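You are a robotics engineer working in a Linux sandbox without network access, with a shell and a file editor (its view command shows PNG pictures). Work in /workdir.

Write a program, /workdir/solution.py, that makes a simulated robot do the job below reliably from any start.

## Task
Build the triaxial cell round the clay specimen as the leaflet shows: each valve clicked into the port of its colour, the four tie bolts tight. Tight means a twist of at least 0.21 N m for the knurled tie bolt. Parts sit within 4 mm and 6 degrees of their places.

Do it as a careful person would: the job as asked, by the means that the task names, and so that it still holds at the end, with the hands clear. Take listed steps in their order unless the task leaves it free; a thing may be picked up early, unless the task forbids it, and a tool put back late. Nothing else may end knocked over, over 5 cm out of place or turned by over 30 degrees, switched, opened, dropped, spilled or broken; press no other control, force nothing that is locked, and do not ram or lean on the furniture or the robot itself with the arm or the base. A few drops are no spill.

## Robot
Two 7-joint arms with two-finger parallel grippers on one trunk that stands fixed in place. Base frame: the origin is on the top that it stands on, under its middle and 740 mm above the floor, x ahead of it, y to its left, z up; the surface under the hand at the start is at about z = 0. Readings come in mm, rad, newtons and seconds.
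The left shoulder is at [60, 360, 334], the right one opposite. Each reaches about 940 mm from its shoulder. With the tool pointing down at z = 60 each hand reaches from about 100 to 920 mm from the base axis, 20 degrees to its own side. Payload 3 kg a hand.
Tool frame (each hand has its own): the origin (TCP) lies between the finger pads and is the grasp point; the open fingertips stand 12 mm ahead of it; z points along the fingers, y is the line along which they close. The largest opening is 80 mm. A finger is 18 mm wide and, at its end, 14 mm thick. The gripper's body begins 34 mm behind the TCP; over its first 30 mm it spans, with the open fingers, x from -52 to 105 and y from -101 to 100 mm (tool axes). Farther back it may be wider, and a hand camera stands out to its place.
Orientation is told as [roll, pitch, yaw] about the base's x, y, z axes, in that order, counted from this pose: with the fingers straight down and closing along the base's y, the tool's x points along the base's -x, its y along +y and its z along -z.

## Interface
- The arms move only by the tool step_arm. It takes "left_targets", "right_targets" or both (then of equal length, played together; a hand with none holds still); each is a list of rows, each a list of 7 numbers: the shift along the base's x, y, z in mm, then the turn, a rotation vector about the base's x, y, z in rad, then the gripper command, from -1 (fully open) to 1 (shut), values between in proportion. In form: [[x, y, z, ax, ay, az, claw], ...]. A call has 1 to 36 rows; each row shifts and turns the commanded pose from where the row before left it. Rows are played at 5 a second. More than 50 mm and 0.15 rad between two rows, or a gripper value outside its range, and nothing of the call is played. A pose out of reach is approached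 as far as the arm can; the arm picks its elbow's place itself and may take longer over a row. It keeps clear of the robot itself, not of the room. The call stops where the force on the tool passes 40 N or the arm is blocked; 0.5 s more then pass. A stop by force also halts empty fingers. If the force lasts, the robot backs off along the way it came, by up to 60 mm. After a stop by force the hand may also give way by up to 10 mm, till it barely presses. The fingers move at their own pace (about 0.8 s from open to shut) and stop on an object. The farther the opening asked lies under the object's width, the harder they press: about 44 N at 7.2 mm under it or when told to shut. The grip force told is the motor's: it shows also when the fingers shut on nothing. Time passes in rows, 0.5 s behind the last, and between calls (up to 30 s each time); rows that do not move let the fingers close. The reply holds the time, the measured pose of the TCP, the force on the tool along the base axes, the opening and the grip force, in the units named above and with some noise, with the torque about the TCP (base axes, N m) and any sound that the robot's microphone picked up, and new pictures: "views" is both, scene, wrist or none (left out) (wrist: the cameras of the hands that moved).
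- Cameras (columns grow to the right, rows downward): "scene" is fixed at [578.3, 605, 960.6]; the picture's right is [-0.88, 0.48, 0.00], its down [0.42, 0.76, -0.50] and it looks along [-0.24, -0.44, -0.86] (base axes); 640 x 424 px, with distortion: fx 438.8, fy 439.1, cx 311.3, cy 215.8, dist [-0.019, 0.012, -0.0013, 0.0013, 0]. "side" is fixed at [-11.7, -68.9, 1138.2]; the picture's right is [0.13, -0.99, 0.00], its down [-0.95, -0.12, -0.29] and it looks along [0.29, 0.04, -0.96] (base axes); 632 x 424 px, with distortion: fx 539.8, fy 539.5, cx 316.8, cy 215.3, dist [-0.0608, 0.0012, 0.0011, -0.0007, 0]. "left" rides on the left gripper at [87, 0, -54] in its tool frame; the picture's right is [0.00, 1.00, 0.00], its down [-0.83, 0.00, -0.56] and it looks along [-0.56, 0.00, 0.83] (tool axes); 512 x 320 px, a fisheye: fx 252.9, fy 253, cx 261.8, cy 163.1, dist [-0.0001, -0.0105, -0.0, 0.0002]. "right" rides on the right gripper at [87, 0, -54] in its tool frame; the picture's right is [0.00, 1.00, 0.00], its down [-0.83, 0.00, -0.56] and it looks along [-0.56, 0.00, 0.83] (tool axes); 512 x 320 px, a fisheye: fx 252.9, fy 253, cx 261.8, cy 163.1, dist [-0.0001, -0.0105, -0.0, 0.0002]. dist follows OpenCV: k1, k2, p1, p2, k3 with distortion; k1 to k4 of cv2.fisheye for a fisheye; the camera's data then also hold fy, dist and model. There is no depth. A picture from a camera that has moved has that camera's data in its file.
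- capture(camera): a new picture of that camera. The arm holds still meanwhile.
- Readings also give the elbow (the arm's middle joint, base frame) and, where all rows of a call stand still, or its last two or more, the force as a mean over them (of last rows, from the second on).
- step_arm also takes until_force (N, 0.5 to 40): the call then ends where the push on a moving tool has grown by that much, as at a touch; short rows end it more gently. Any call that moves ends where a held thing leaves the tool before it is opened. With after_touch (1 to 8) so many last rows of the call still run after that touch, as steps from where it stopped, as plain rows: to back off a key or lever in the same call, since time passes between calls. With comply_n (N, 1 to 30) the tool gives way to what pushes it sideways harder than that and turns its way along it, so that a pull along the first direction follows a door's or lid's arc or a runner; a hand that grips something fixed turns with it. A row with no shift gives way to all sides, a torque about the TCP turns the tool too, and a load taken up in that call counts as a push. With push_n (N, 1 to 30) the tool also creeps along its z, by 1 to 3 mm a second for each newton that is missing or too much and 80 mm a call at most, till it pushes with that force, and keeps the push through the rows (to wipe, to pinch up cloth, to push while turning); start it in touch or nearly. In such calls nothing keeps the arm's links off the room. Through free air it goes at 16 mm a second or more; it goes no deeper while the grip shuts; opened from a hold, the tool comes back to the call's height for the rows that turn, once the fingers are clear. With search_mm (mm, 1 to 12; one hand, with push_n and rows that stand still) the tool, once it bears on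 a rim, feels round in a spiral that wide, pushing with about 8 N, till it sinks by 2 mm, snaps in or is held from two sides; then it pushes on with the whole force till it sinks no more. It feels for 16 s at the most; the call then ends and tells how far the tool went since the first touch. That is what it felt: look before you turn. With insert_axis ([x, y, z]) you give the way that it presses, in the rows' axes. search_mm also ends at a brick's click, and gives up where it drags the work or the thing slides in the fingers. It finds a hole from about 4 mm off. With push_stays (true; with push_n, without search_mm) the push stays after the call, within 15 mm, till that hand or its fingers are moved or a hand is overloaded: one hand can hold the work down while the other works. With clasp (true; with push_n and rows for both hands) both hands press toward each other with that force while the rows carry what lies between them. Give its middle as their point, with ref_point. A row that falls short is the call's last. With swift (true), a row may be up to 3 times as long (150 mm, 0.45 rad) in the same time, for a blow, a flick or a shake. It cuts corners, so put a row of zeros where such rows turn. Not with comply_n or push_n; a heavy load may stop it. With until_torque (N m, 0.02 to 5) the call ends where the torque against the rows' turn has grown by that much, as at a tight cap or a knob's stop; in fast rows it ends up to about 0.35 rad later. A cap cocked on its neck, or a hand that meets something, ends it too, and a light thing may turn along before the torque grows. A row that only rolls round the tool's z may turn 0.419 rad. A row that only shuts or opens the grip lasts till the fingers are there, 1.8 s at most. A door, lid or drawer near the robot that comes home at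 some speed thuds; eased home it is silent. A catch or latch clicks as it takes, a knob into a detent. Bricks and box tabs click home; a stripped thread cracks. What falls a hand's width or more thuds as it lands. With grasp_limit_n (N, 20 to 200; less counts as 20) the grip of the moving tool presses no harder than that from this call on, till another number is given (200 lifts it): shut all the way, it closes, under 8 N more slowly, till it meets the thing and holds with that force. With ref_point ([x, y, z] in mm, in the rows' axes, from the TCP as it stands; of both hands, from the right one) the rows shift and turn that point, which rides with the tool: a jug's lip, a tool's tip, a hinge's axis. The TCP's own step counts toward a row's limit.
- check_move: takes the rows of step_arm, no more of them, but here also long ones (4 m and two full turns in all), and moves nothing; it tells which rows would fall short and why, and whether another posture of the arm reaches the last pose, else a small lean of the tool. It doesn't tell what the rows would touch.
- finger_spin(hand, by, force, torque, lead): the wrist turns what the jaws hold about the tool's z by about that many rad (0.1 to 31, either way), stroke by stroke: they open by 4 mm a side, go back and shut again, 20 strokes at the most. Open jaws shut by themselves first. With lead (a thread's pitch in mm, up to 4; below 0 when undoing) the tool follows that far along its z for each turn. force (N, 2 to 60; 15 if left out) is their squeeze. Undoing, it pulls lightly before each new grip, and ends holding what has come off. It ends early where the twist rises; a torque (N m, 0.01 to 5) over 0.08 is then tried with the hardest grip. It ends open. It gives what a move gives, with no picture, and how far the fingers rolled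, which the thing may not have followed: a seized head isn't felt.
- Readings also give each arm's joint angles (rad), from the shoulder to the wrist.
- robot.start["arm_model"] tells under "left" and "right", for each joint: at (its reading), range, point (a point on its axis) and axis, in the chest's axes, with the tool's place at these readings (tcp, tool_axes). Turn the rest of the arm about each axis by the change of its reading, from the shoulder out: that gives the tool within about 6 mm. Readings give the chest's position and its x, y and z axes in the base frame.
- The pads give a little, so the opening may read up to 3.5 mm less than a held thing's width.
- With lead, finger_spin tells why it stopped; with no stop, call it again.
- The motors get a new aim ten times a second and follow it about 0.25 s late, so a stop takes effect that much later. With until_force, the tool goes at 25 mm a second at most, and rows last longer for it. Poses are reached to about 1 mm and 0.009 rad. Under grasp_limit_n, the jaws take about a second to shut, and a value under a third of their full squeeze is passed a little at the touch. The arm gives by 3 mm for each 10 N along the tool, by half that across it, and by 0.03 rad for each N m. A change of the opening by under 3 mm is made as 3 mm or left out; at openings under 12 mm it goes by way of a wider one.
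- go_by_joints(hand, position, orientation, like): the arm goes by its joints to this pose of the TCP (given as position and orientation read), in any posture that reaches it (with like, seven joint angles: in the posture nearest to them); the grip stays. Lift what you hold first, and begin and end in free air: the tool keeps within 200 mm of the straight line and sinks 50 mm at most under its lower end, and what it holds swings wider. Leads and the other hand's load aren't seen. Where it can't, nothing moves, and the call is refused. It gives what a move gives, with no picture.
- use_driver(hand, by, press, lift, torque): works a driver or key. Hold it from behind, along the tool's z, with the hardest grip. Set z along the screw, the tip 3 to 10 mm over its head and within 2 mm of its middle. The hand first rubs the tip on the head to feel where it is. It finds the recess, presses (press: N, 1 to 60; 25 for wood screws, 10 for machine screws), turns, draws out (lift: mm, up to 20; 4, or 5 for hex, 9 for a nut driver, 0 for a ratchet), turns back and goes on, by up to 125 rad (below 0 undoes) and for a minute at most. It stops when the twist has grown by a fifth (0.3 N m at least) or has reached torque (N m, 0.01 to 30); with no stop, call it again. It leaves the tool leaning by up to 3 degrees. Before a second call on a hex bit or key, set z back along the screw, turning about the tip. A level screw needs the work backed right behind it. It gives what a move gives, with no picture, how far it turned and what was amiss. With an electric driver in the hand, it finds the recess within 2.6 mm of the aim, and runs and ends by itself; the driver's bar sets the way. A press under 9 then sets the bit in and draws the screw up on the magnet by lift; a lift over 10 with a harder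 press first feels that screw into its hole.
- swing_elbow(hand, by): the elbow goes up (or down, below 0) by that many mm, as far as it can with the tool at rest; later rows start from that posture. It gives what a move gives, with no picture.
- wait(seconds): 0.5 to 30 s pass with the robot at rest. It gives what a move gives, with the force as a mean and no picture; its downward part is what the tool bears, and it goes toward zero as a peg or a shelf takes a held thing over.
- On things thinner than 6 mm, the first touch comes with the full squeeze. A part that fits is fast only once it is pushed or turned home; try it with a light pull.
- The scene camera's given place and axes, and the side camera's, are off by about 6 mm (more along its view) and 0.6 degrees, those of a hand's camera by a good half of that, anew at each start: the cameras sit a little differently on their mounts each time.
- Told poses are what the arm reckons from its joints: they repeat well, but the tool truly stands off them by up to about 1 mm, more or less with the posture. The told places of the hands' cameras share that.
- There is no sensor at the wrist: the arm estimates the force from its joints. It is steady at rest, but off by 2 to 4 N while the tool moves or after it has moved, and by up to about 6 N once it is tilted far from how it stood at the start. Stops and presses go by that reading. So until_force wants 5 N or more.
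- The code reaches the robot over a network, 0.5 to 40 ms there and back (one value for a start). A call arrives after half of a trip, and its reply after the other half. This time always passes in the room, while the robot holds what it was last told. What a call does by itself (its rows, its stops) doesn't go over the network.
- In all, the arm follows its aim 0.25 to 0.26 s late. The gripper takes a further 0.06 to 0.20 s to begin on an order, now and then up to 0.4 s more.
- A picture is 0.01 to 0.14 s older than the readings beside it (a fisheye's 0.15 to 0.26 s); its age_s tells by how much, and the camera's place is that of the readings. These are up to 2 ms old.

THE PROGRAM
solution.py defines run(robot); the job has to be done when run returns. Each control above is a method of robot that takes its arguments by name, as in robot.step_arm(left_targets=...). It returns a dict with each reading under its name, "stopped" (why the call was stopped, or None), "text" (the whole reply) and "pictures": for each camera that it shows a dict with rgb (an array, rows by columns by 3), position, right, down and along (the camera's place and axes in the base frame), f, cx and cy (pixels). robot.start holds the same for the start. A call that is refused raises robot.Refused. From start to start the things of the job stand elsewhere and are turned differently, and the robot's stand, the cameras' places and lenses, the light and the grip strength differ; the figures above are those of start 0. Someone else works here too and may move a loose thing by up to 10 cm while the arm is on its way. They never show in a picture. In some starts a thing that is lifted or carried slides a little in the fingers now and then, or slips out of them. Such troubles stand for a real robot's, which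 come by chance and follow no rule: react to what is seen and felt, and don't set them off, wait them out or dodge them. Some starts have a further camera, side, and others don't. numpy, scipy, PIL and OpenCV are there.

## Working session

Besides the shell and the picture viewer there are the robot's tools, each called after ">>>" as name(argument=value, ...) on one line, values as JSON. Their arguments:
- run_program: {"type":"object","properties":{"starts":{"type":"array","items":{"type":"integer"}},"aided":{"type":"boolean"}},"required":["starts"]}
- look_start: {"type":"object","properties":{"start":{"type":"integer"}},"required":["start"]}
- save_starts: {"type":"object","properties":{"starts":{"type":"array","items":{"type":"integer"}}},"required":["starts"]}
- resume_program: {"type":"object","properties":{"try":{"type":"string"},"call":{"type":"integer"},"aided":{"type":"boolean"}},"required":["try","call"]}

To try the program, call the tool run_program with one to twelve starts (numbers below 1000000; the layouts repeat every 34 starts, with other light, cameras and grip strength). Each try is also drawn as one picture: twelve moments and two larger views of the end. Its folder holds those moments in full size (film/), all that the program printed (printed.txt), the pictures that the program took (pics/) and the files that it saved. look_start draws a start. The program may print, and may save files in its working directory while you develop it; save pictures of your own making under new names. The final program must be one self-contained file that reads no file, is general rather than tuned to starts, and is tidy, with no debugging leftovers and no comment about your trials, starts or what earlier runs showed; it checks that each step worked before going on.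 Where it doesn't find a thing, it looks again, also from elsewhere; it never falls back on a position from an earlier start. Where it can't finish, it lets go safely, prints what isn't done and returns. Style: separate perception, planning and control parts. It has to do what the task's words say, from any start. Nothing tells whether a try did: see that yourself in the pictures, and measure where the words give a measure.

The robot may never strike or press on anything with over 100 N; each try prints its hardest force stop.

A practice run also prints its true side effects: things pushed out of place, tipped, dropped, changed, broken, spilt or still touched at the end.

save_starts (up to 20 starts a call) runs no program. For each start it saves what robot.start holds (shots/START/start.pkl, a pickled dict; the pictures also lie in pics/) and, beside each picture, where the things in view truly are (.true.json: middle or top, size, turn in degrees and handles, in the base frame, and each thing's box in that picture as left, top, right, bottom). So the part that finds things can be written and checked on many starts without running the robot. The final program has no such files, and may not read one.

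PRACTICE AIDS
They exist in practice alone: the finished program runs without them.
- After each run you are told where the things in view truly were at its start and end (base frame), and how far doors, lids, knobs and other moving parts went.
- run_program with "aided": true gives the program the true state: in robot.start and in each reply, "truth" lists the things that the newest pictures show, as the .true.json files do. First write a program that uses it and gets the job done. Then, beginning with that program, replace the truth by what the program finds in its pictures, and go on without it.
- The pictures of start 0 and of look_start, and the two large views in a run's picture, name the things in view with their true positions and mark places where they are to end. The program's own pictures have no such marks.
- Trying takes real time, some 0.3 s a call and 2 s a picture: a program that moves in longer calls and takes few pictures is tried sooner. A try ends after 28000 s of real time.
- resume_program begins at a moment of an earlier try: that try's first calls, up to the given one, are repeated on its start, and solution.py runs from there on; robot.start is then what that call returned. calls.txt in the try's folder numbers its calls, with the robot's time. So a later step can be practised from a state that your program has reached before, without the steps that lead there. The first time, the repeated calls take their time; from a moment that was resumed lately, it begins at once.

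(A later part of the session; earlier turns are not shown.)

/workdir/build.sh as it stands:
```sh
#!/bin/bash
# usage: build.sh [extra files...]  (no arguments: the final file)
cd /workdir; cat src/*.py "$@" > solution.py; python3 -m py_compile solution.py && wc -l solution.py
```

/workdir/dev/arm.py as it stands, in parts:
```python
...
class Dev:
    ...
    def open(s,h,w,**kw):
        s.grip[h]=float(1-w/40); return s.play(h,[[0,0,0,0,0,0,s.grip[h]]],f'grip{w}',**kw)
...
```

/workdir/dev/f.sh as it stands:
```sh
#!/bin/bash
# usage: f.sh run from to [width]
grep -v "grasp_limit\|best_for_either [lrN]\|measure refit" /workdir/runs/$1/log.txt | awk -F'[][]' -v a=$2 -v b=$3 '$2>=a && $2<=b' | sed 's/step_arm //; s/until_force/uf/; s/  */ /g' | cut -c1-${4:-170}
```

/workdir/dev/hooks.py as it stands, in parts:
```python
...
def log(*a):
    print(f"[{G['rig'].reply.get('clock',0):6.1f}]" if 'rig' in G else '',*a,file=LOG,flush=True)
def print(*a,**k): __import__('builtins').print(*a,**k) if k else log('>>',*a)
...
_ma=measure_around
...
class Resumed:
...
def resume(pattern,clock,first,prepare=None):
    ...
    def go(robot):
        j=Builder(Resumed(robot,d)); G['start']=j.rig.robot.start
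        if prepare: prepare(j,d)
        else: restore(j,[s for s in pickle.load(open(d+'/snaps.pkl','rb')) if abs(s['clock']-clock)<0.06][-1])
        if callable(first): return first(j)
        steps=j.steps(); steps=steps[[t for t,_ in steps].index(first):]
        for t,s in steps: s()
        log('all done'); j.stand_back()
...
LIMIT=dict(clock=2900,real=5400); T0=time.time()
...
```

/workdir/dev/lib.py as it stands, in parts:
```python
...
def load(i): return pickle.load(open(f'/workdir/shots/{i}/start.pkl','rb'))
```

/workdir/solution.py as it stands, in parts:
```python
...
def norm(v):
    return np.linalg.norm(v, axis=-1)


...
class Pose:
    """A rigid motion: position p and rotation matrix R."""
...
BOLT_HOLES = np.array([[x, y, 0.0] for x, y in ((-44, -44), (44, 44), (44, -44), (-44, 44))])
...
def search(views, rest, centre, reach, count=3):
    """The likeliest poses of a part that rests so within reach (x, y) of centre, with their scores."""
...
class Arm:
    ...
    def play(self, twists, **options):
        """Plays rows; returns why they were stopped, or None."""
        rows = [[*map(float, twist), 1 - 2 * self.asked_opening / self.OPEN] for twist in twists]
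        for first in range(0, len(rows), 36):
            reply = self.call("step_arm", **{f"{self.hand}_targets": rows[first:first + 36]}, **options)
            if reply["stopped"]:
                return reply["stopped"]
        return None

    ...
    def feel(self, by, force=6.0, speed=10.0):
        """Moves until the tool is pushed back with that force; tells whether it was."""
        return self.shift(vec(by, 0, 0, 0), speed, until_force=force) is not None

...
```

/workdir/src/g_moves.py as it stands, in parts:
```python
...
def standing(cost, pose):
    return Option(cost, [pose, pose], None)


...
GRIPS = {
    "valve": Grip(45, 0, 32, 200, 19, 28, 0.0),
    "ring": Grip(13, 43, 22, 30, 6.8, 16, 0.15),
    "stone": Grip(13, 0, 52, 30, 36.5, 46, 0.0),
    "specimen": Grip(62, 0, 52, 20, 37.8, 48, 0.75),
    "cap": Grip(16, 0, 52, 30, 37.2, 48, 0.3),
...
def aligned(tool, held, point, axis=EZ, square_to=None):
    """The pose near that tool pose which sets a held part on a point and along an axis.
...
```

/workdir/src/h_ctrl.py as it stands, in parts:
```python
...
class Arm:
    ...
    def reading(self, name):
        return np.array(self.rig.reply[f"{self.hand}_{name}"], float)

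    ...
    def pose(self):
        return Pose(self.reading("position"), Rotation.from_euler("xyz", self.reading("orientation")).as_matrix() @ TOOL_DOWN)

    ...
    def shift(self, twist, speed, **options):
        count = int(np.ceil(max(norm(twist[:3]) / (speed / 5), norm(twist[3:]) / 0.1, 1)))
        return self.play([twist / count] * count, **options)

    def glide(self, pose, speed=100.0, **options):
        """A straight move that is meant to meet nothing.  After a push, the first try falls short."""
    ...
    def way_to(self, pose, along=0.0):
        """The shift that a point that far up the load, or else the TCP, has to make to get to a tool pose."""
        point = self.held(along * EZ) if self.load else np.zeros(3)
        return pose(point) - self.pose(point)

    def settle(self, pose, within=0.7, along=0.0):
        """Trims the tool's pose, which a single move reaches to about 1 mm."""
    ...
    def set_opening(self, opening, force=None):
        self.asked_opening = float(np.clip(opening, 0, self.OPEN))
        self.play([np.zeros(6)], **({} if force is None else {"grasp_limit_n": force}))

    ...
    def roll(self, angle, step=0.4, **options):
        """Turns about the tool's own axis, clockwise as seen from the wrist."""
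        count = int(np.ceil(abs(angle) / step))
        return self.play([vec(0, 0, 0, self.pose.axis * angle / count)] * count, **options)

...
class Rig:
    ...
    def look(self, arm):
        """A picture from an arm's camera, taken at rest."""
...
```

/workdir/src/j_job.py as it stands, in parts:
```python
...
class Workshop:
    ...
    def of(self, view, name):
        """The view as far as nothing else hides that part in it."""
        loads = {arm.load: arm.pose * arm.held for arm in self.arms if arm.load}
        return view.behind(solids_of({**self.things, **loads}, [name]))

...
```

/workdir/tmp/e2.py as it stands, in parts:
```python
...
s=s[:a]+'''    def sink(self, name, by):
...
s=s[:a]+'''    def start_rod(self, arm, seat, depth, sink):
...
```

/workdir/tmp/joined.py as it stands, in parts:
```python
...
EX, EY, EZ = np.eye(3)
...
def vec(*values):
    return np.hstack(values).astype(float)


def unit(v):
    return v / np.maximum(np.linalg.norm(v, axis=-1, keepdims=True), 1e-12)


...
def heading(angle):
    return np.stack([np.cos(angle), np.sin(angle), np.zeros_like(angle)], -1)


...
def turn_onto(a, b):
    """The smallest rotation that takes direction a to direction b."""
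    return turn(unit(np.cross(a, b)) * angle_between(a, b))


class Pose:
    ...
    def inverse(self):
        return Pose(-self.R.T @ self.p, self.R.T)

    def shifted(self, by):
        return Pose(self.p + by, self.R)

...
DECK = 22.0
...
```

```bash
cd /workdir && for f in runs/03[1-8]_*/log.txt runs/04*/log.txt runs/05*/log.txt; do n=$(grep -c "passed its limit" $f); [ $n -gt 0 ] && { echo "$f captures $(grep -c 'starts_thread True' $f)"; grep "passed its limit" $f | sed 's/step_arm//; s/(.*hand): the force on the tool passed its limit//; s/(the readings.*//; s/until_force/uf/; s/  */ /g' | cut -c1-150; }; done; cat runs/056_start24/solution.py | tail -32
```

```text
runs/031_start14/log.txt captures 0
[ 852.9] {'uf': 6.0} L p=[311.7, 210.5, 205.6] F=[-1.3, 0.1, -1.7] Tz=0.04 w=27.6 g=40.4 @ 6 at 40 N 
[1120.6] {} L p=[303.2, 128.4, 203.9] F=[0.0, 1.3, -0.4] Tz=-0.01 w=38.0 g=0.0 @ 1 at 40 N 
[1530.2] go_by_joints {} R p=[435.5, 10.8, 275.3] F=[-1.2, 1.3, 0.5] Tz=0.13 w=0.0 g=31.4 stopped at 71 N 
[1530.2] >> Trouble: the right arm was stopped on its way: stopped at 71 N 
runs/031_start15/log.txt captures 0
[ 998.1] {'uf': 6.0} R p=[268.5, 187.0, 203.8] F=[1.8, 0.9, -2.2] Tz=0.04 w=27.8 g=44.1 @ 5 at 40 N 
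runs/031_start9/log.txt captures 0
[1306.4] {'uf': 6} R p=[241.2, 183.1, 201.0] F=[1.1, 0.6, 1.1] Tz=-0.13 w=27.0 g=36.9 @ 3 at 48 N 
[1499.4] {'uf': 6} R p=[252.1, 96.4, 198.6] F=[1.8, -0.7, -2.1] Tz=-0.21 w=27.9 g=37.3 @ 3 at 65 N 
runs/036_start22/log.txt captures 0
[1039.6] {'uf': 6.0} L p=[395.4, 172.7, 204.3] F=[-3.8, 3.5, -2.0] Tz=0.2 w=27.0 g=34.4 @ 6 at 40 N 
runs/036_start26/log.txt captures 0
[1188.4] {} L p=[397.0, 7.1, 201.8] F=[1.3, -4.7, -11.9] Tz=0.19 w=26.9 g=44.1 @ 1 at 45 N 
[1188.4] >> Trouble: the left hand was stopped: stopped in row 1 at 45 N 
runs/036_start29/log.txt captures 0
[ 911.1] {'uf': 6.0} L p=[255.9, -0.3, 204.7] F=[-0.5, 0.6, -3.0] Tz=0.14 w=28.1 g=43.0 head pan, tilt: [-0.148, 1.1] | | @ 6 at 40 N 
runs/038_start24/log.txt captures 0
[1059.7] {'uf': 7} L p=[204.7, 85.1, 205.4] F=[1.4, 0.2, -1.6] Tz=-0.05 w=27.7 g=42.4 @ 7 at 40 N 
[1483.6] {'grasp_limit_n': 200} R p=[193.9, 172.4, 197.4] F=[0.1, 2.7, -3.1] Tz=-0.17 w=26.7 g=41.9 @ 1 at 40 N 
runs/038_start25/log.txt captures 0
[ 994.6] {'uf': 7} R p=[333.9, -89.1, 204.4] F=[1.5, 0.0, -0.1] Tz=0.02 w=27.7 g=41.5 @ 8 at 40 N 
runs/038_start7/log.txt captures 0
[1047.3] {} R p=[485.0, 133.6, 206.8] F=[2.3, -1.1, 1.8] Tz=0.11 w=27.5 g=43.8 @ 1 at 71 N 
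[1047.3] >> Trouble: the right hand was stopped: stopped in row 1 at 71 N 
runs/040_start24/log.txt captures 0
[ 866.0] {'uf': 6.0} L p=[293.8, 97.1, 206.3] F=[-0.2, 2.4, -1.0] Tz=-0.01 w=27.6 g=42.7 @ 5 at 40 N 
runs/043_start24/log.txt captures 0
[ 861.0] {} L p=[293.3, 98.0, 205.5] F=[1.2, 0.6, -1.1] Tz=-0.08 w=27.2 g=42.2 @ 3 at 40 N 
runs/044_start24/log.txt captures 0
[ 958.2] {} L p=[293.4, 97.3, 222.5] F=[-0.1, 1.5, 1.8] Tz=-0.08 w=0.0 g=32.3 @ 3 at 49 N 
[ 958.2] >> Trouble: the left hand was stopped: stopped in row 3 at 49 N 
<run_path>.Trouble: the left hand was stopped: stopped in row 3 at 49 N 
runs/045_start24/log.txt captures 2
[1472.1] {} L p=[284.0, 184.5, 223.1] F=[0.4, 0.5, 0.0] Tz=0.01 w=0.0 g=29.3 @ 1 at 46 N 
[1472.1] >> Trouble: the left hand was stopped: stopped in row 1 at 46 N 
runs/047_start24/log.txt captures 9
[1115.5] {'uf': 6} L p=[281.4, 183.5, 206.6] F=[1.0, 0.4, 2.5] Tz=-0.15 w=27.0 g=41.6 @ 6 at 40 N 
[1470.8] {} L p=[282.0, 184.2, 201.0] F=[2.2, -0.2, -5.5] Tz=0.06 w=27.4 g=42.0 @ 4 at 40 N 
runs/056_start24/log.txt captures 45
[1539.7] {} L p=[279.8, 182.9, 205.2] F=[0.0, 0.2, 0.5] Tz=0.01 w=27.3 g=41.5 @ 2 at 40 N 
runs/057_start11/log.txt captures 4
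[1016.9] {} L p=[351.9, 125.4, 203.9] F=[-0.5, 0.4, 0.4] Tz=0.24 w=26.8 g=37.4 @ 2 at 83 N 
[1021.5] {'uf': 6.0} L p=[351.2, 124.6, 205.7] F=[0.2, -1.6, -0.1] Tz=0.3 w=27.2 g=37.2 @ 5 at 40 N 
runs/057_start5/log.txt captures 4
[1045.7] {'uf': 6.0} L p=[377.1, -12.2, 204.5] F=[2.1, 2.6, -1.0] Tz=-0.38 w=28.2 g=31.9 @ 7 at 40 N 
def _go(j):
    arm=j.arms[0]; arm.load='bolt 3'; arm.grip=GRIPS['bolt']; arm.asked_opening=0.0; j.things.pop('bolt 3',None)
    S=pickle.load(open('/workdir/runs/046_start24/shots.pkl','rb')); l=S[18]['loads']['left']; arm.held=Pose(vec(0.43,0.09,184.31),l[2])
    R=j.arms[1]
    for yaw in(1.57,0,3):
        j.go(R,[standing(0,Pose.tool([330,-200,270],yaw))]); last=T(arm); log('EXP view',last)
        if 'cap' in last: break
    rng=np.random.default_rng(1); ref=dict(last)
    def chk(tag):
        now=T(arm); d=' '.join(f"{n}{(now[n]-last[n]).tolist()}" for n in now if n in last and (now[n]!=last[n]).any()); last.update(now)
        log('EXP',tag,f'z{arm.pose(arm.held.p)[2]:.1f} w{arm.opening}',arm.force,d.replace(', ',','))
    _l=j.lower
    def lower(*a,**k):
        r=_l(*a,**k); chk('dab'); return r
    j.lower=lower; _s=arm.starts_thread
    def st(a):
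        r=_s(a); chk(f'thread{r}'); return r
    arm.starts_thread=st
    yaw0=arm.pose.yaw+np.pi; hole=vec(281.0,184.4,DECK); above=vec(281.2,183.6,174)
    for k in range(45):
        tool=aligned(Pose.tool(hole,yaw0+rng.uniform(-0.7,0.3)),arm.held,hole,unit(above-hole))
        arm.glide(tool.shifted(7*EZ),20)
        try: j.catch_thread(arm,tool)
        except Trouble as t: log('EXP trouble',t); continue
        arm.shift(vec(0,0,-3,0,0,0),10)
        arm.set_opening(38); arm.glide(Pose.tool(vec(above[:2],203),arm.pose.yaw+np.pi),20); arm.settle(Pose.tool(vec(above[:2],203),arm.pose.yaw+np.pi),0.4); chk('open')
        arm.set_opening(0); arm.held=arm.pose.inverse()*Pose(vec(hole[:2],19.1),turn_onto(EZ,unit(above-hole)))
        z=arm.pose.p[2]; arm.shift(vec(0,0,1,0,0,0),10); arm.roll(-1.9,0.3); arm.shift(vec(0,0,4,0,0,0),10)
        if arm.pose.p[2]<z+2: arm.roll(-0.8,0.3)
        chk(f'undone{k}')
        if arm.pose.p[2]<z+2: log('EXP stuck'); break
resume('046_start24',980.6,_go)
```

```bash
cd /workdir && cat > dev/t_capt.py <<'E'
import pickle,sys,glob,re,numpy as np
sys.path.insert(0,'/workdir')
from solution import *
np.set_printoptions(precision=1,suppress=True,linewidth=200)
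for d in sorted(sum([glob.glob('/workdir/runs/'+p) for p in sys.argv[1:]],[])):
    try: S=pickle.load(open(d+'/shots.pkl','rb'))
    except Exception: continue
    L=[(float(m[1]),m[2]) for m in re.finditer(r'\[ *([\d.]+)\] (.*)',open(d+'/log.txt').read())]
    marks=[(t,x) for t,x in L if x.startswith('== insert_bolt') or x.startswith('== run_down')]
    out=[]
    for (t,x),(u,_) in zip(marks,marks[1:]):
        if 'insert' not in x: continue
        k=int(x[-1])-1
        low=[(c,np.array(eval(m[1])),y) for c,y in L if t<c<=u and (m:=re.search(r'until_force.*p=(\[.*?\])',y)) and 198<eval(m[1])[2]<210]
        sh=[s for s in S if low and s['state']['clock']>low[0][0]]
        if not sh: continue
        T={n:Pose(*p) for n,p in sh[0]['things'].items()}
        if 'plate' not in T or norm((low[0][1]-T['base'].p)[:2])>90:
            low=[l for l in low if norm((l[1]-T['base'].p)[:2])<90]
            if not low: continue
            T={n:Pose(*p) for n,p in [s for s in S if s['state']['clock']>low[0][0]][0]['things'].items()}
        hole=T['base'](BOLT_HOLES[k])[:2]; ph=T['plate'](BOLT_HOLES)[:,:2]; ph=ph[norm(ph-hole).argmin()]
        sp=[re.search(r'limit at (\d+)',y)[1] for c,y in L if low[0][0]<=c<=u and 'limit at' in y and '>>' not in y]
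        out.append(f"b{k+1} pl{norm(ph-hole):.1f} hd{norm(low[0][1][:2]-hole):.1f}/{norm(low[-1][1][:2]-hole):.1f} n{len(low)} {'*'+','.join(sp) if sp else ''}".ljust(30))
    if out: print(d[14:].ljust(12),'|'.join(out))
E
python3 dev/t_capt.py '03[168]_*' '046*' '057*'
```

```text
031_start14  b1 pl0.8 hd1.1/1.1 n2 *40     |b2 pl0.6 hd0.9/0.9 n1         |b3 pl0.4 hd7.0/5.4 n2 *40     |b4 pl0.1 hd2.5/2.5 n1         
031_start15  b1 pl0.2 hd0.6/0.6 n1         |b2 pl0.3 hd1.1/1.1 n1         |b3 pl1.2 hd0.8/0.5 n10 *40    |b4 pl0.9 hd2.4/2.4 n1         
031_start16  b1 pl1.6 hd1.5/1.5 n1         |b2 pl1.2 hd2.3/2.3 n1         |b3 pl0.7 hd1.1/1.1 n1         |b4 pl1.3 hd0.7/0.7 n1         
031_start17  b1 pl0.1 hd2.3/2.3 n1         |b2 pl1.3 hd2.0/2.0 n1         |b3 pl0.9 hd5.2/5.2 n1         |b4 pl1.0 hd0.4/0.7 n11        
031_start18  b1 pl1.3 hd2.3/2.3 n1         |b2 pl1.9 hd2.9/2.9 n1         
031_start19  b1 pl0.5 hd0.8/0.8 n1         |b2 pl1.6 hd2.8/2.8 n1         |b3 pl1.0 hd2.4/1.5 n2         |b4 pl0.8 hd2.2/1.4 n2         
031_start20  b1 pl0.5 hd1.7/1.7 n1         |b2 pl0.5 hd0.6/0.6 n1         |b3 pl0.7 hd0.1/0.1 n1         |b4 pl0.8 hd2.1/2.1 n1         
031_start9   b1 pl1.4 hd7.6/7.6 n1         |b2 pl1.8 hd2.1/2.1 n1         |b3 pl2.3 hd4.3/4.3 n1         |b4 pl2.8 hd1.1/1.1 n1         
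036_start21  b1 pl1.0 hd1.2/1.1 n3         |b2 pl0.7 hd2.4/2.2 n4         |b3 pl0.2 hd1.1/0.4 n3         |b4 pl1.0 hd0.8/1.3 n3         
036_start22  b1 pl0.8 hd1.4/0.9 n3         |b2 pl1.4 hd2.5/2.5 n3         |b3 pl1.0 hd1.2/1.4 n3         |b4 pl0.7 hd0.6/0.6 n3 *40     
036_start23  b1 pl1.1 hd2.2/0.9 n3         |b2 pl0.3 hd0.3/1.0 n3         |b3 pl0.2 hd0.4/0.7 n3         |b4 pl0.2 hd1.1/0.7 n3         
036_start24  b1 pl1.5 hd1.6/1.4 n3         |b2 pl1.5 hd2.2/1.4 n4         |b3 pl1.6 hd3.6/0.9 n3         |b4 pl0.2 hd1.4/1.1 n3         
036_start26  b1 pl0.8 hd0.8/1.0 n4         |b2 pl1.0 hd1.7/0.3 n2 *45     |b3 pl1.5 hd0.9/0.8 n3         |b4 pl0.4 hd0.5/0.5 n3         
036_start27  b1 pl0.5 hd0.9/0.5 n3         |b2 pl0.8 hd1.7/0.4 n3         |b3 pl1.0 hd1.3/1.2 n3         |b4 pl0.9 hd1.2/1.0 n3         
036_start29  b1 pl1.0 hd0.8/1.0 n5         |b2 pl0.7 hd1.0/1.2 n3         |b3 pl0.8 hd2.0/1.5 n2 *40     |b3 pl0.8 hd4.4/4.5 n5         |b3 pl0.8 hd4.4/2.7 n4         |b4 pl0.3 hd1.4/1.7 n3         
038_start0   b1 pl0.7 hd1.7/1.1 n3         |b2 pl1.7 hd1.9/0.7 n3         |b3 pl0.7 hd1.6/0.4 n3         |b4 pl0.7 hd1.1/1.3 n3         
038_start12  b1 pl0.2 hd2.1/0.8 n3         |b2 pl0.5 hd1.2/0.3 n4         |b3 pl0.5 hd2.3/0.1 n3         |b4 pl0.4 hd0.6/0.9 n3         
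038_start24  b1 pl1.4 hd1.3/1.0 n3         |b2 pl1.2 hd2.3/1.4 n4         |b3 pl1.5 hd1.2/0.3 n3         |b4 pl0.4 hd0.4/0.9 n3 *40     
038_start25  b1 pl1.1 hd1.3/2.3 n4 *40     |b2 pl0.9 hd1.4/1.5 n9         |b3 pl1.1 hd1.6/1.6 n4         |b4 pl2.1 hd2.3/3.5 n3         
038_start7   b1 pl1.4 hd2.2/0.7 n3         |b2 pl1.9 hd4.1/2.6 n5 *71     |b2 pl2.3 hd1.5/2.0 n3         |b3 pl1.3 hd1.5/1.3 n3         |b4 pl0.7 hd1.4/0.6 n3         
046_start24  b1 pl1.2 hd2.1/2.1 n1         |b2 pl1.3 hd0.9/1.2 n3         |b3 pl1.2 hd1.1/1.1 n1         
057_start11  b1 pl0.5 hd1.3/0.6 n2 *83,40  |b2 pl2.2 hd2.6/2.6 n1         |b3 pl1.6 hd1.3/1.3 n1         |b4 pl0.6 hd0.5/0.5 n1         
057_start13  b1 pl0.7 hd0.9/0.9 n1         |b2 pl1.7 hd1.3/1.3 n1         |b3 pl0.8 hd0.5/0.5 n1         |b4 pl0.9 hd0.5/0.5 n1         
057_start3   b1 pl0.7 hd0.6/0.6 n1         |b2 pl0.4 hd1.5/1.5 n1         |b3 pl0.6 hd0.6/0.6 n1         |b4 pl0.2 hd0.2/0.2 n1         
057_start5   b1 pl0.4 hd0.6/0.9 n2         |b2 pl0.6 hd0.9/1.3 n2 *40     |b3 pl0.4 hd1.0/1.0 n1         |b4 pl0.6 hd0.6/0.6 n1         
```

```bash
cd /workdir && grep -n "def T" -A8 runs/056_start24/solution.py | head -14; dev/f.sh 057_start5 1049 1058 150; dev/f.sh 057_start11 1078 1088 150 | grep -v '!!'; grep -n '"bolt": Grip' -B8 -A4 src/g_moves.py
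```

```text
2859:def T(arm):
2860-    out={}
2861-    for t in arm.robot.capture(camera='right').get('truth') or []:
2862-        if t['name'] in('specimen top cap','cell base','clay specimen'): out[t['name'].split()[-1][:4]]=np.array(t['centre'][:2],int)
2863-    return out
2864-def _go(j):
2865-    arm=j.arms[0]; arm.load='bolt 3'; arm.grip=GRIPS['bolt']; arm.asked_opening=0.0; j.things.pop('bolt 3',None)
2866-    S=pickle.load(open('/workdir/runs/046_start24/shots.pkl','rb')); l=S[18]['loads']['left']; arm.held=Pose(vec(0.43,0.09,184.31),l[2])
2867-    R=j.arms[1]
[1055.5] {'uf': 6.0} L p=[377.3, -11.6, 203.1] F=[0.2, 1.8, 0.0] Tz=-0.3 w=28.2 g=32.4 
[1055.5] lower short 0.6 end off [-0.3 -0.2 0.6] end [375.9 -12.7 18.7]
[1078.2] {'uf': 10} R p=[464.3, 180.3, 214.1] F=[-0.7, -0.6, -1.6] Tz=-0.04 w=27.4 g=37.2 
[1078.2] lower short 0.5 end off [-0. -0.1 0.5] end [461.8 182. 29.8]
[1083.2] {'uf': 6.0} R p=[463.5, 180.3, 202.8] F=[3.2, 1.6, -4.9] Tz=0.0 w=27.2 g=37.2 @ 7 (right hand): touch
[1083.2] lower short 0.4 end off [ 0.7 -0.2 0.4] end [462.5 182. 18.5]
[1086.3] starts_thread True R p=[462.9, 179.5, 202.6] F=[-2.6, -2.7, -8.3] Tz=-0.02 w=27.2 g=36.9
[1086.3] dab in at [ 0.73 -0.23 -0.01]
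44-GRIPS = {
45-    "valve": Grip(45, 0, 32, 200, 19, 28, 0.0),
46-    "ring": Grip(13, 43, 22, 30, 6.8, 16, 0.15),
47-    "stone": Grip(13, 0, 52, 30, 36.5, 46, 0.0),
48-    "specimen": Grip(62, 0, 52, 20, 37.8, 48, 0.75),
49-    "cap": Grip(16, 0, 52, 30, 37.2, 48, 0.3),
50-    "chamber": Grip(134, 43, 22, 200, 7, 16, 0.3),
51-    "plate": Grip(35, 0, 48, 200, 32, 44, 0.3),
52:    "bolt": Grip(184, 0, 42, 200, 27.5, 38, 0.3),
53-    "piston": Grip(106, 0, 28, 200, 12, 22, 0.3),
54-    "anvil": Grip(16, 0, 40, 30, 25.6, 36, 0.45),
55-}
56-# A long part that lies or stands on its head is held low, so that the other hand can take its top.
57-LOW_GRIPS = {
58-    "valve": Grip(19, 0, 28, 200, 15, 28, use="pass"),
59-    "specimen": Grip(32, 0, 52, 20, 37.8, 48, use="pass"),
60:    "bolt": Grip(125, 0, 22, 200, 7.5, 20, use="pass"),
61-    "piston": Grip(58, 0, 26, 200, 11.5, 24, use="pass"),
62-}
63-# How far from its low grip a lying rod may also be taken.
64-ROD_SHIFTS = {"bolt": (0, 25, -25, -50, -75), "piston": (0, 18, -18, -33)}
```

```bash
cd /workdir && cat > tmp/r.py <<'E'
LIMIT['clock']=4000
def _go(j):
    arm=j.arms[0]; arm.load='bolt 3'; arm.grip=GRIPS['bolt']; arm.asked_opening=0.0; j.things.pop('bolt 3',None)
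    S=pickle.load(open('/workdir/runs/046_start24/shots.pkl','rb')); l=S[18]['loads']['left']; arm.held=Pose(vec(0.43,0.09,184.31),l[2])
    R=j.arms[1]
    j.go(R,[standing(0,Pose.tool([330,-200,270],1.57))])
    def base():
        v=j.rig.look(R); SHOTS.pop(); f=_ma([j.of(v,'base')],'base',st['b']); st['b']=f.pose
        c=[t['centre'][:2] for t in v.truth if t['name']=='specimen top cap']+[t['centre'][:2] for t in v.truth if t['name']=='cell base']
        st['cap']=np.array(c[0])-c[-1]; st['q']=f.quality
        return f.pose(BOLT_HOLES[2])[:2]
    st=dict(b=j.things['base']); b0=base(); log('EXP base',b0,st['q'],st['cap'])
    rng=np.random.default_rng(2); yaw0=arm.pose.yaw+np.pi; b=b0
    for k in range(64):
        hole=vec(vec(281.0,184.4)+b-b0,DECK); above=vec(vec(281.2,183.8)+b-b0,174)
        r=(0.6,1.2,1.8,2.4)[k%4]; off=r*heading(rng.uniform(0,6.28)); force=(200,20)[k//4%2]; arm.set_opening(0,force)
        tool=aligned(Pose.tool(hole,yaw0+rng.uniform(-0.7,0.3)),arm.held,hole+off,unit(above-hole-off))
        arm.glide(tool.shifted(7*EZ),20); arm.settle(tool.shifted(5*EZ),0.3)
        stop=arm.shift(vec(arm.way_to(tool.shifted(-4.2*EZ),150),0,0,0),8,until_force=6); end=arm.pose(arm.held.p)-hole; F=arm.force
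        b1=base(); cap1=st['cap']; text=[stop or '']
        z=arm.pose.p[2]; text.append(arm.shift(vec(0,0,-2,0,0,0),10) or ''); z2=arm.pose.p[2]; text.append(arm.roll(1.2,0.3) or ''); text.append(arm.shift(vec(0,0,5,0,0,0),10) or ''); fast=arm.pose.p[2]<z+1.3
        b2=base(); sp=[(re.search(r'limit at (\d+)',t) or [0,'t' if t else '-'])[1] for t in text]
        log(f'EXP g{arm.reading("gripper_force"):.0f} off{off[:2].round(1)} end{end.round(1)} pressed{z2-z:.1f} F{F.round()} {"/".join(sp)} fast={fast} base{(b1-b).round(1)}{(b2-b1).round(1)} cap{st["cap"]} q{st["q"]:.2f}'); b=b2
        if not fast: arm.glide(arm.pose.shifted(4*EZ),20); continue
        hole=vec(vec(281.0,184.4)+b-b0,DECK); above=vec(vec(281.2,183.8)+b-b0,174)
        arm.shift(vec(0,0,-3,0,0,0),10)
        arm.set_opening(38); arm.glide(Pose.tool(vec(above[:2],203),arm.pose.yaw+np.pi),20); arm.settle(Pose.tool(vec(above[:2],203),arm.pose.yaw+np.pi),0.4)
        arm.set_opening(0,200); arm.held=arm.pose.inverse()*Pose(vec(hole[:2],19.1),turn_onto(EZ,unit(above-hole)))
        z=arm.pose.p[2]; arm.shift(vec(0,0,1,0,0,0),10); arm.roll(-1.9,0.3); arm.shift(vec(0,0,4,0,0,0),10)
        if arm.pose.p[2]<z+2: arm.roll(-0.8,0.3)
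        if arm.pose.p[2]<z+2: log('EXP stuck'); break
        b=base()
resume('046_start24',980.6,_go)
E
./build.sh dev/hooks.py tmp/r.py
```

```text
2889 solution.py
```

>>> resume_program(try="046_start24", call=783, aided=true)

```text
start 24: the program ran to its end; ended at 2191 s after 1147 calls; force stops 1, the hardest at 40 N; side effects: wj bolt1 is still touched; picture: runs/058_start24/film.png
truly, at the start (base frame, mm): cell base middle [267.0, 140.0, 22.0], turned 97.0 degrees; porous stone middle [233.0, 386.0, 20.0], turned -71.0 degrees; porous stone middle [255.0, 319.0, 20.0], turned -71.0 degrees; clay specimen middle [433.0, 1.0, 38.0], turned -29.0 degrees; specimen top cap middle [377.0, 289.0, 11.0], turned 118.0 degrees; seal ring middle [202.0, 476.0, 20.0], turned -71.0 degrees; clear chamber middle [412.0, 615.0, 70.0], turned -45.0 degrees; top plate middle [460.0, 135.0, 23.0], turned 95.0 degrees; loading piston middle [215.0, -231.0, 64.0], turned -98.0 degrees; piston anvil middle [307.0, -140.0, 11.0], turned 55.0 degrees; red valve middle [483.0, -91.0, 9.0], turned 23.0 degrees; blue valve middle [494.0, -172.0, 9.0], turned 78.0 degrees; green valve middle [350.0, -84.0, 9.0], turned -50.0 degrees; yellow valve middle [147.0, -31.0, 9.0], turned 159.0 degrees; knurled tie bolt middle [264.0, -238.0, 102.0], turned -98.0 degrees; knurled tie bolt middle [314.0, -245.0, 102.0], turned -98.0 degrees
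truly, at the end (base frame, mm): cell base middle [267.0, 130.0, 22.0], turned 98.0 degrees; porous stone middle [243.0, 124.0, 47.0], turned -12.0 degrees; porous stone middle [245.0, 124.0, 130.0], turned 73.0 degrees; clay specimen middle [243.0, 126.0, 88.0], turned -30.0 degrees; specimen top cap middle [243.0, 125.0, 143.0], turned 71.0 degrees; seal ring middle [244.0, 127.0, 25.0], turned -125.0 degrees; clear chamber middle [243.0, 126.0, 97.0], turned -81.0 degrees; top plate middle [243.0, 127.0, 184.0], turned 99.0 degrees; loading piston middle [215.0, -231.0, 64.0], turned -98.0 degrees; piston anvil middle [307.0, -140.0, 11.0], turned 55.0 degrees; red valve middle [342.0, 82.0, 35.0], turned 169.0 degrees; blue valve middle [337.0, 120.0, 35.0], turned 104.0 degrees; green valve middle [332.0, 158.0, 35.0], turned 165.0 degrees; yellow valve middle [327.0, 195.0, 35.0], turned 150.0 degrees; knurled tie bolt middle [264.0, -238.0, 102.0], turned -98.0 degrees; knurled tie bolt middle [281.0, 177.0, 125.0], turned -130.0 degrees
```

```bash
cd /workdir && grep EXP runs/058_start24/log.txt | sed 's/^\[[ 0-9.]*\] EXP //; s/  */ /g; s/\[ /[/g; s/\. /.0 /g; s/pressed/p/; s/fast=//' | cut -c1-140
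```

```text
base [280.99 183.36] 0.8386021450985852 [-24.0 -4.]
g42 off[-0.0 0.6] end[0.5 1.8 -3.5] p0.0 F[-3.0 6.0 -3.] t/-/-/- True base[1.2 -0.9][-0.1 0.1] cap[-24.0 -3.] q0.82
g42 off[0.5 -1.1] end[-0.3 -0.7 -4.4] p0.0 F[2.0 4.0 -3.] t/-/-/- True base[1.2 -1.0 ][-0.4 0.2] cap[-24.0 -3.] q0.83
g42 off[-1.5 -1.1] end[-2.0 -1.0 1.1] p-1.7 F[1.0 2.0 -1.] t/-/40/- False base[-0.0 -0.1][0.2 -0.5] cap[-23.0 -4.] q0.82
g42 off[0.9 2.2] end[0.6 1.7 -1.6] p0.0 F[1.0 4.0 2.] t/-/-/- False base[0.1 0.1][-0.1 0.1] cap[-23.0 -4.] q0.84
g21 off[-0.1 0.6] end[0.5 0.7 -1.7] p0.0 F[-0.0 0.0 1.] t/-/-/- False base[0.1 0.0 ][-0.1 -0.1] cap[-23.0 -4.] q0.83
g21 off[-1.1 -0.5] end[-1.1 -1.8 -3.6] p-1.3 F[-1.0 3.0 -1.] -/-/-/- True base[0.2 -0.1][0.2 -0.6] cap[-24.0 -3.] q0.82
g19 off[-1.6 0.7] end[-1.1 0.6 -0.2] p0.0 F[-0.0 0.0 1.] t/-/-/- False base[0.0 -0.1][-0.1 0.0 ] cap[-23.0 -3.] q0.82
g19 off[-2.1 1.1] end[-2.1 0.8 0.0 ] p0.0 F[0.0 1.0 -0.] t/-/-/- False base[-0.0 0.1][0.1 -0.1] cap[-23.0 -3.] q0.81
g42 off[0.6 -0.1] end[0.9 0.6 0.0 ] p0.0 F[0.0 2.0 0.] t/-/-/- False base[-0.1 0.1][0.1 -0.1] cap[-23.0 -3.] q0.81
g42 off[-0.9 0.8] end[-0.2 1.4 0.0 ] p0.0 F[0.0 1.0 1.] t/-/-/- False base[-0.2 0.0 ][0.1 -0.0 ] cap[-23.0 -3.] q0.80
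g42 off[-1.0 1.5] end[-1.2 1.0 -0.1] p0.0 F[0.0 1.0 0.] t/-/-/- False base[0.1 -0.0 ][-0.1 0.1] cap[-23.0 -3.] q0.84
g42 off[1.9 -1.5] end[1.8 -1.6 0.1] p0.0 F[1.0 1.0 -2.] t/-/-/- False base[-0.0 -0.][-0.1 0.2] cap[-23.0 -3.] q0.82
g21 off[-0.2 0.5] end[-0.0 0.7 0.0 ] p0.0 F[0.0 2.0 0.] t/-/-/- False base[-0.1 -0.1][0.4 -0.4] cap[-23.0 -4.] q0.84
g22 off[-1.2 0.2] end[-1.8 -0.0 -3.7] p-0.1 F[-1.0 -0.0 -2.] t/-/-/- True base[0.0 0.][0.2 -0.2] cap[-24.0 -4.] q0.83
g18 off[1.4 1.1] end[0.8 0.9 -2.1] p0.0 F[0.0 0.0 -0.] t/-/-/- True base[-0.1 0.1][0.3 -0.1] cap[-24.0 -4.] q0.85
g22 off[0.7 2.3] end[2.3 2.2 0.2] p0.0 F[0.0 5.0 1.] t/-/-/- False base[-0.1 0.2][0.0 0.] cap[-24.0 -4.] q0.86
g42 off[-0.3 -0.5] end[-0.2 -0.4 0.3] p0.0 F[0.0 0.0 1.] t/-/-/- False base[-0.2 -0.1][0.2 0.1] cap[-24.0 -4.] q0.87
g42 off[-0.7 -0.9] end[-0.5 -1.2 0.1] p0.0 F[0.0 2.0 2.] t/-/-/- False base[-0.2 -0.0 ][0.1 -0.2] cap[-24.0 -4.] q0.84
g42 off[-1.8 -0.2] end[-1.7 -0.6 0.2] p0.0 F[0.0 1.0 1.] t/-/-/- False base[-0.2 0.2][0.4 -1.0 ] cap[-24.0 -3.] q0.80
g42 off[1.5 -1.8] end[1.3 -2.2 -1.7] p0.0 F[0.0 1.0 1.] t/-/-/- False base[-0.2 0.2][0.2 -0.3] cap[-24.0 -3.] q0.79
g20 off[0.5 -0.4] end[0.9 -0.3 -1.6] p0.0 F[-0.0 1.0 0.] t/-/-/- False base[-0.1 0.0 ][0.1 0.1] cap[-24.0 -3.] q0.79
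g22 off[0.6 -1.1] end[-0.5 -0.4 -4.0 ] p0.0 F[-1.0 4.0 -1.] -/-/-/- True base[0.5 -0.4][0.1 -0.1] cap[-24.0 -3.] q0.76
g20 off[-0.6 -1.7] end[-1.2 -1.8 0.3] p0.0 F[0.0 1.0 0.] t/-/-/- True base[0.1 -0.3][0.3 -0.0 ] cap[-24.0 -3.] q0.80
g21 off[-2.4 -0.3] end[-1.7 -0.8 -1.3] p-1.3 F[1.0 2.0 -2.] t/-/-/- False base[0.4 -0.5][0.1 -0.1] cap[-23.0 -3.] q0.79
g42 off[0.5 0.4] end[0.5 0.5 -2.5] p0.0 F[-0.0 0.0 2.] -/-/-/- True base[-0.1 0.1][-0.1 0.1] cap[-23.0 -3.] q0.80
g42 off[-0.4 -1.1] end[-0.8 -2.2 -4.1] p-1.7 F[0.0 0.0 0.] -/-/-/- True base[-0.1 0.1][-1.6 0.4] cap[-24.0 -3.] q0.83
g43 off[1.4 -1.1] end[1.2 -1.6 0.2] p0.0 F[0.0 0.0 1.] t/-/-/- False base[-0.1 -0.1][0.1 0.0 ] cap[-24.0 -3.] q0.84
g42 off[-1.8 1.6] end[-1.2 3.1 -2.7] p0.0 F[2.0 4.0 -1.] t/-/-/- True base[1.0 -0.8][0.0 0.] cap[-24.0 -3.] q0.77
g20 off[-0.5 -0.3] end[0.4 0.9 -3.7] p-0.1 F[0.0 1.0 0.] t/-/-/- True base[-0.3 0.0 ][-0.2 0.0 ] cap[-23.0 -3.] q0.77
g20 off[-1.0 0.7] end[-1.4 1.1 -2.5] p0.0 F[0.0 -0.0 -2.] t/-/-/- True base[-0.1 -0.1][-0.0 0.] cap[-23.0 -3.] q0.76
g22 off[0.9 1.6] end[1.6 0.5 0.7] p0.0 F[-0.0 2.0 2.] t/-/-/- False base[0.1 -0.2][-0.3 0.2] cap[-23.0 -3.] q0.79
g22 off[-1.9 -1.5] end[-1.5 -1.8 0.7] p0.0 F[0.0 2.0 0.] t/-/-/- False base[0.1 -0.1][0.1 0.1] cap[-23.0 -3.] q0.78
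g42 off[0.6 0.1] end[0.1 2.0 3.2] p-1.5 F[0.0 1.0 -1.] t/-/-/- False base[0.0 -0.2][-0.4 0.1] cap[-23.0 -3.] q0.78
g41 off[1.0 0.7] end[0.2 0.7 0.6] p0.0 F[-0.0 2.0 0.] t/-/-/- False base[0.2 0.3][-0.0 -0.2] cap[-23.0 -3.] q0.79
g41 off[-1.8 0.1] end[-2.2 1.7 -2.0 ] p0.0 F[3.0 4.0 -2.] t/-/-/- True base[-0.2 -0.3][-0.2 -0.0 ] cap[-24.0 -3.] q0.78
g42 off[-2.4 -0.1] end[-2.8 -0.0 2.5] p-1.4 F[2.0 4.0 -1.] t/-/-/- False base[-0.1 0.0 ][-0.1 0.0 ] cap[-24.0 -3.] q0.78
g21 off[0.0 -0.6] end[0.4 -0.1 0.1] p0.0 F[-1.0 1.0 0.] t/-/-/- False base[0.0 0.1][-0.1 -0.1] cap[-24.0 -3.] q0.80
g22 off[-0.9 -0.8] end[-0.8 -0.7 0.1] p0.0 F[-0.0 -0.0 1.] t/-/-/- False base[0.0 0.][0.4 0.4] cap[-23.0 -3.] q0.76
g22 off[1.8 -0.4] end[1.6 -0.9 0.7] p0.0 F[0.0 0.0 -0.] t/-/-/- False base[-0.0 0.1][-0.3 0.3] cap[-23.0 -3.] q0.81
g20 off[-0.9 -2.2] end[-0.8 -1.3 -2.1] p0.0 F[-0.0 -1.0 1.] t/-/-/- True base[0.4 -0.2][-0.0 -0.] cap[-23.0 -2.] q0.76
g42 off[0.6 0.2] end[0.0 0.4 -2.5] p-0.1 F[0.0 2.0 1.] t/-/-/- True base[0.0 -0.][-1.1 -0.4] cap[-24.0 -3.] q0.78
g42 off[1.1 -0.5] end[-0.2 0.6 -2.8] p-0.1 F[1.0 4.0 -2.] t/-/-/- True base[-0.1 -0.2][-0.1 0.1] cap[-23.0 -3.] q0.83
g42 off[1.8 0.1] end[0.8 1.7 -2.6] p0.0 F[-2.0 1.0 2.] t/-/-/- True base[-0.2 -0.1][-0.0 0.2] cap[-23.0 -3.] q0.84
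g43 off[2.4 0.1] end[2.7 0.5 0.2] p0.0 F[1.0 1.0 -1.] t/-/-/- False base[0.0 -0.2][0.0 -0.1] cap[-23.0 -3.] q0.82
g21 off[0.5 0.4] end[0.9 1.0 -2.4] p0.0 F[0.0 0.0 -2.] t/-/-/- True base[0.0 0.][-0.2 0.1] cap[-23.0 -3.] q0.84
g22 off[1.2 -0.1] end[0.5 0.1 -2.9] p0.0 F[1.0 2.0 1.] t/-/-/- True base[0.0 -0.7][-0.1 -0.1] cap[-24.0 -3.] q0.83
g20 off[-0.7 1.6] end[-0.2 1.1 0.4] p0.0 F[1.0 1.0 0.] t/-/-/- False base[0.1 0.1][-0.1 0.2] cap[-24.0 -3.] q0.85
g20 off[-1.8 1.5] end[-1.8 1.2 0.2] p0.1 F[0.0 1.0 1.] t/-/-/- False base[0.0 -0.3][0.1 -0.1] cap[-24.0 -3.] q0.83
g41 off[-0.6 -0.1] end[0.0 -0.2 -1.6] p-0.8 F[-0.0 1.0 -1.] t/-/-/- False base[0.2 -0.3][0.1 0.1] cap[-23.0 -5.] q0.80
g41 off[0.7 1.0 ] end[0.3 0.9 -1.9] p0.0 F[-0.0 1.0 1.] t/-/-/- False base[-0.2 0.2][0.1 -0.1] cap[-23.0 -5.] q0.81
g41 off[-1.7 0.7] end[-2.0 0.9 -2.1] p0.0 F[0.0 0.0 0.] t/-/-/- False base[0.0 0.][0.1 0.0 ] cap[-23.0 -5.] q0.84
g41 off[-1.8 -1.6] end[-1.8 0.6 -4.9] p-0.1 F[-2.0 0.0 -0.] t/-/-/- True base[-0.1 0.1][-0.2 0.1] cap[-23.0 -5.] q0.84
g21 off[0.5 -0.3] end[0.3 -0.7 0.3] p0.0 F[-0.0 1.0 1.] t/-/-/- False base[-0.2 0.1][0.1 0.0 ] cap[-23.0 -5.] q0.81
g21 off[1.1 0.4] end[2.7 0.5 0.4] p0.0 F[-1.0 1.0 1.] t/-/-/- False base[0.1 0.1][-0.0 -0.3] cap[-23.0 -5.] q0.79
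g21 off[-1.7 -0.7] end[-1.1 0.4 -2.5] p-0.1 F[1.0 4.0 0.] t/-/-/- True base[0.9 -0.6][0.0 -0.1] cap[-24.0 -5.] q0.79
g22 off[2.2 0.9] end[2.6 1.3 -0.5] p0.0 F[1.0 0.0 -0.] t/-/-/- False base[-0.2 0.2][-0.1 0.0 ] cap[-24.0 -5.] q0.80
g42 off[-0.6 0.2] end[-0.3 0.3 -0.6] p0.0 F[-1.0 1.0 0.] t/-/-/- False base[0.3 -0.2][-1.3 0.7] cap[-24.0 -4.] q0.81
g42 off[1.0 -0.7] end[0.7 -1.1 -3.1] p-1.0 F[1.0 2.0 2.] -/-/-/- True base[-0.0 -0.3][-0.2 0.0 ] cap[-24.0 -5.] q0.77
g42 off[0.5 -1.7] end[-0.0 -0.9 -2.4] p0.0 F[1.0 1.0 0.] t/-/-/- True base[-0.2 0.3][0.1 0.1] cap[-24.0 -4.] q0.83
g42 off[2.4 -0.4] end[2.5 1.8 0.3] p0.0 F[-1.0 8.0 1.] t/-/-/- True base[-0.0 0.3][-0.1 -0.2] cap[-24.0 -4.] q0.83
g22 off[0.5 0.3] end[0.2 0.4 -3.2] p0.1 F[0.0 1.0 2.] -/-/-/- True base[-0.0 -0.1][-0.1 0.1] cap[-24.0 -4.] q0.81
g20 off[-0.9 -0.8] end[0.6 -2.0 1.4] p0.0 F[0.0 1.0 0.] t/-/-/- False base[0.1 0.2][0.1 -0.0 ] cap[-24.0 -5.] q0.81
g21 off[-1.7 0.6] end[-2.0 0.0 1.4] p0.0 F[0.0 -1.0 0.] t/-/-/- False base[-0.2 -0.1][-0.1 -0.0 ] cap[-24.0 -5.] q0.82
g21 off[1.1 -2.1] end[1.4 -2.1 1.1] p0.0 F[1.0 1.0 1.] t/-/-/- False base[0.4 0.0 ][-0.0 0.] cap[-24.0 -5.] q0.80
```

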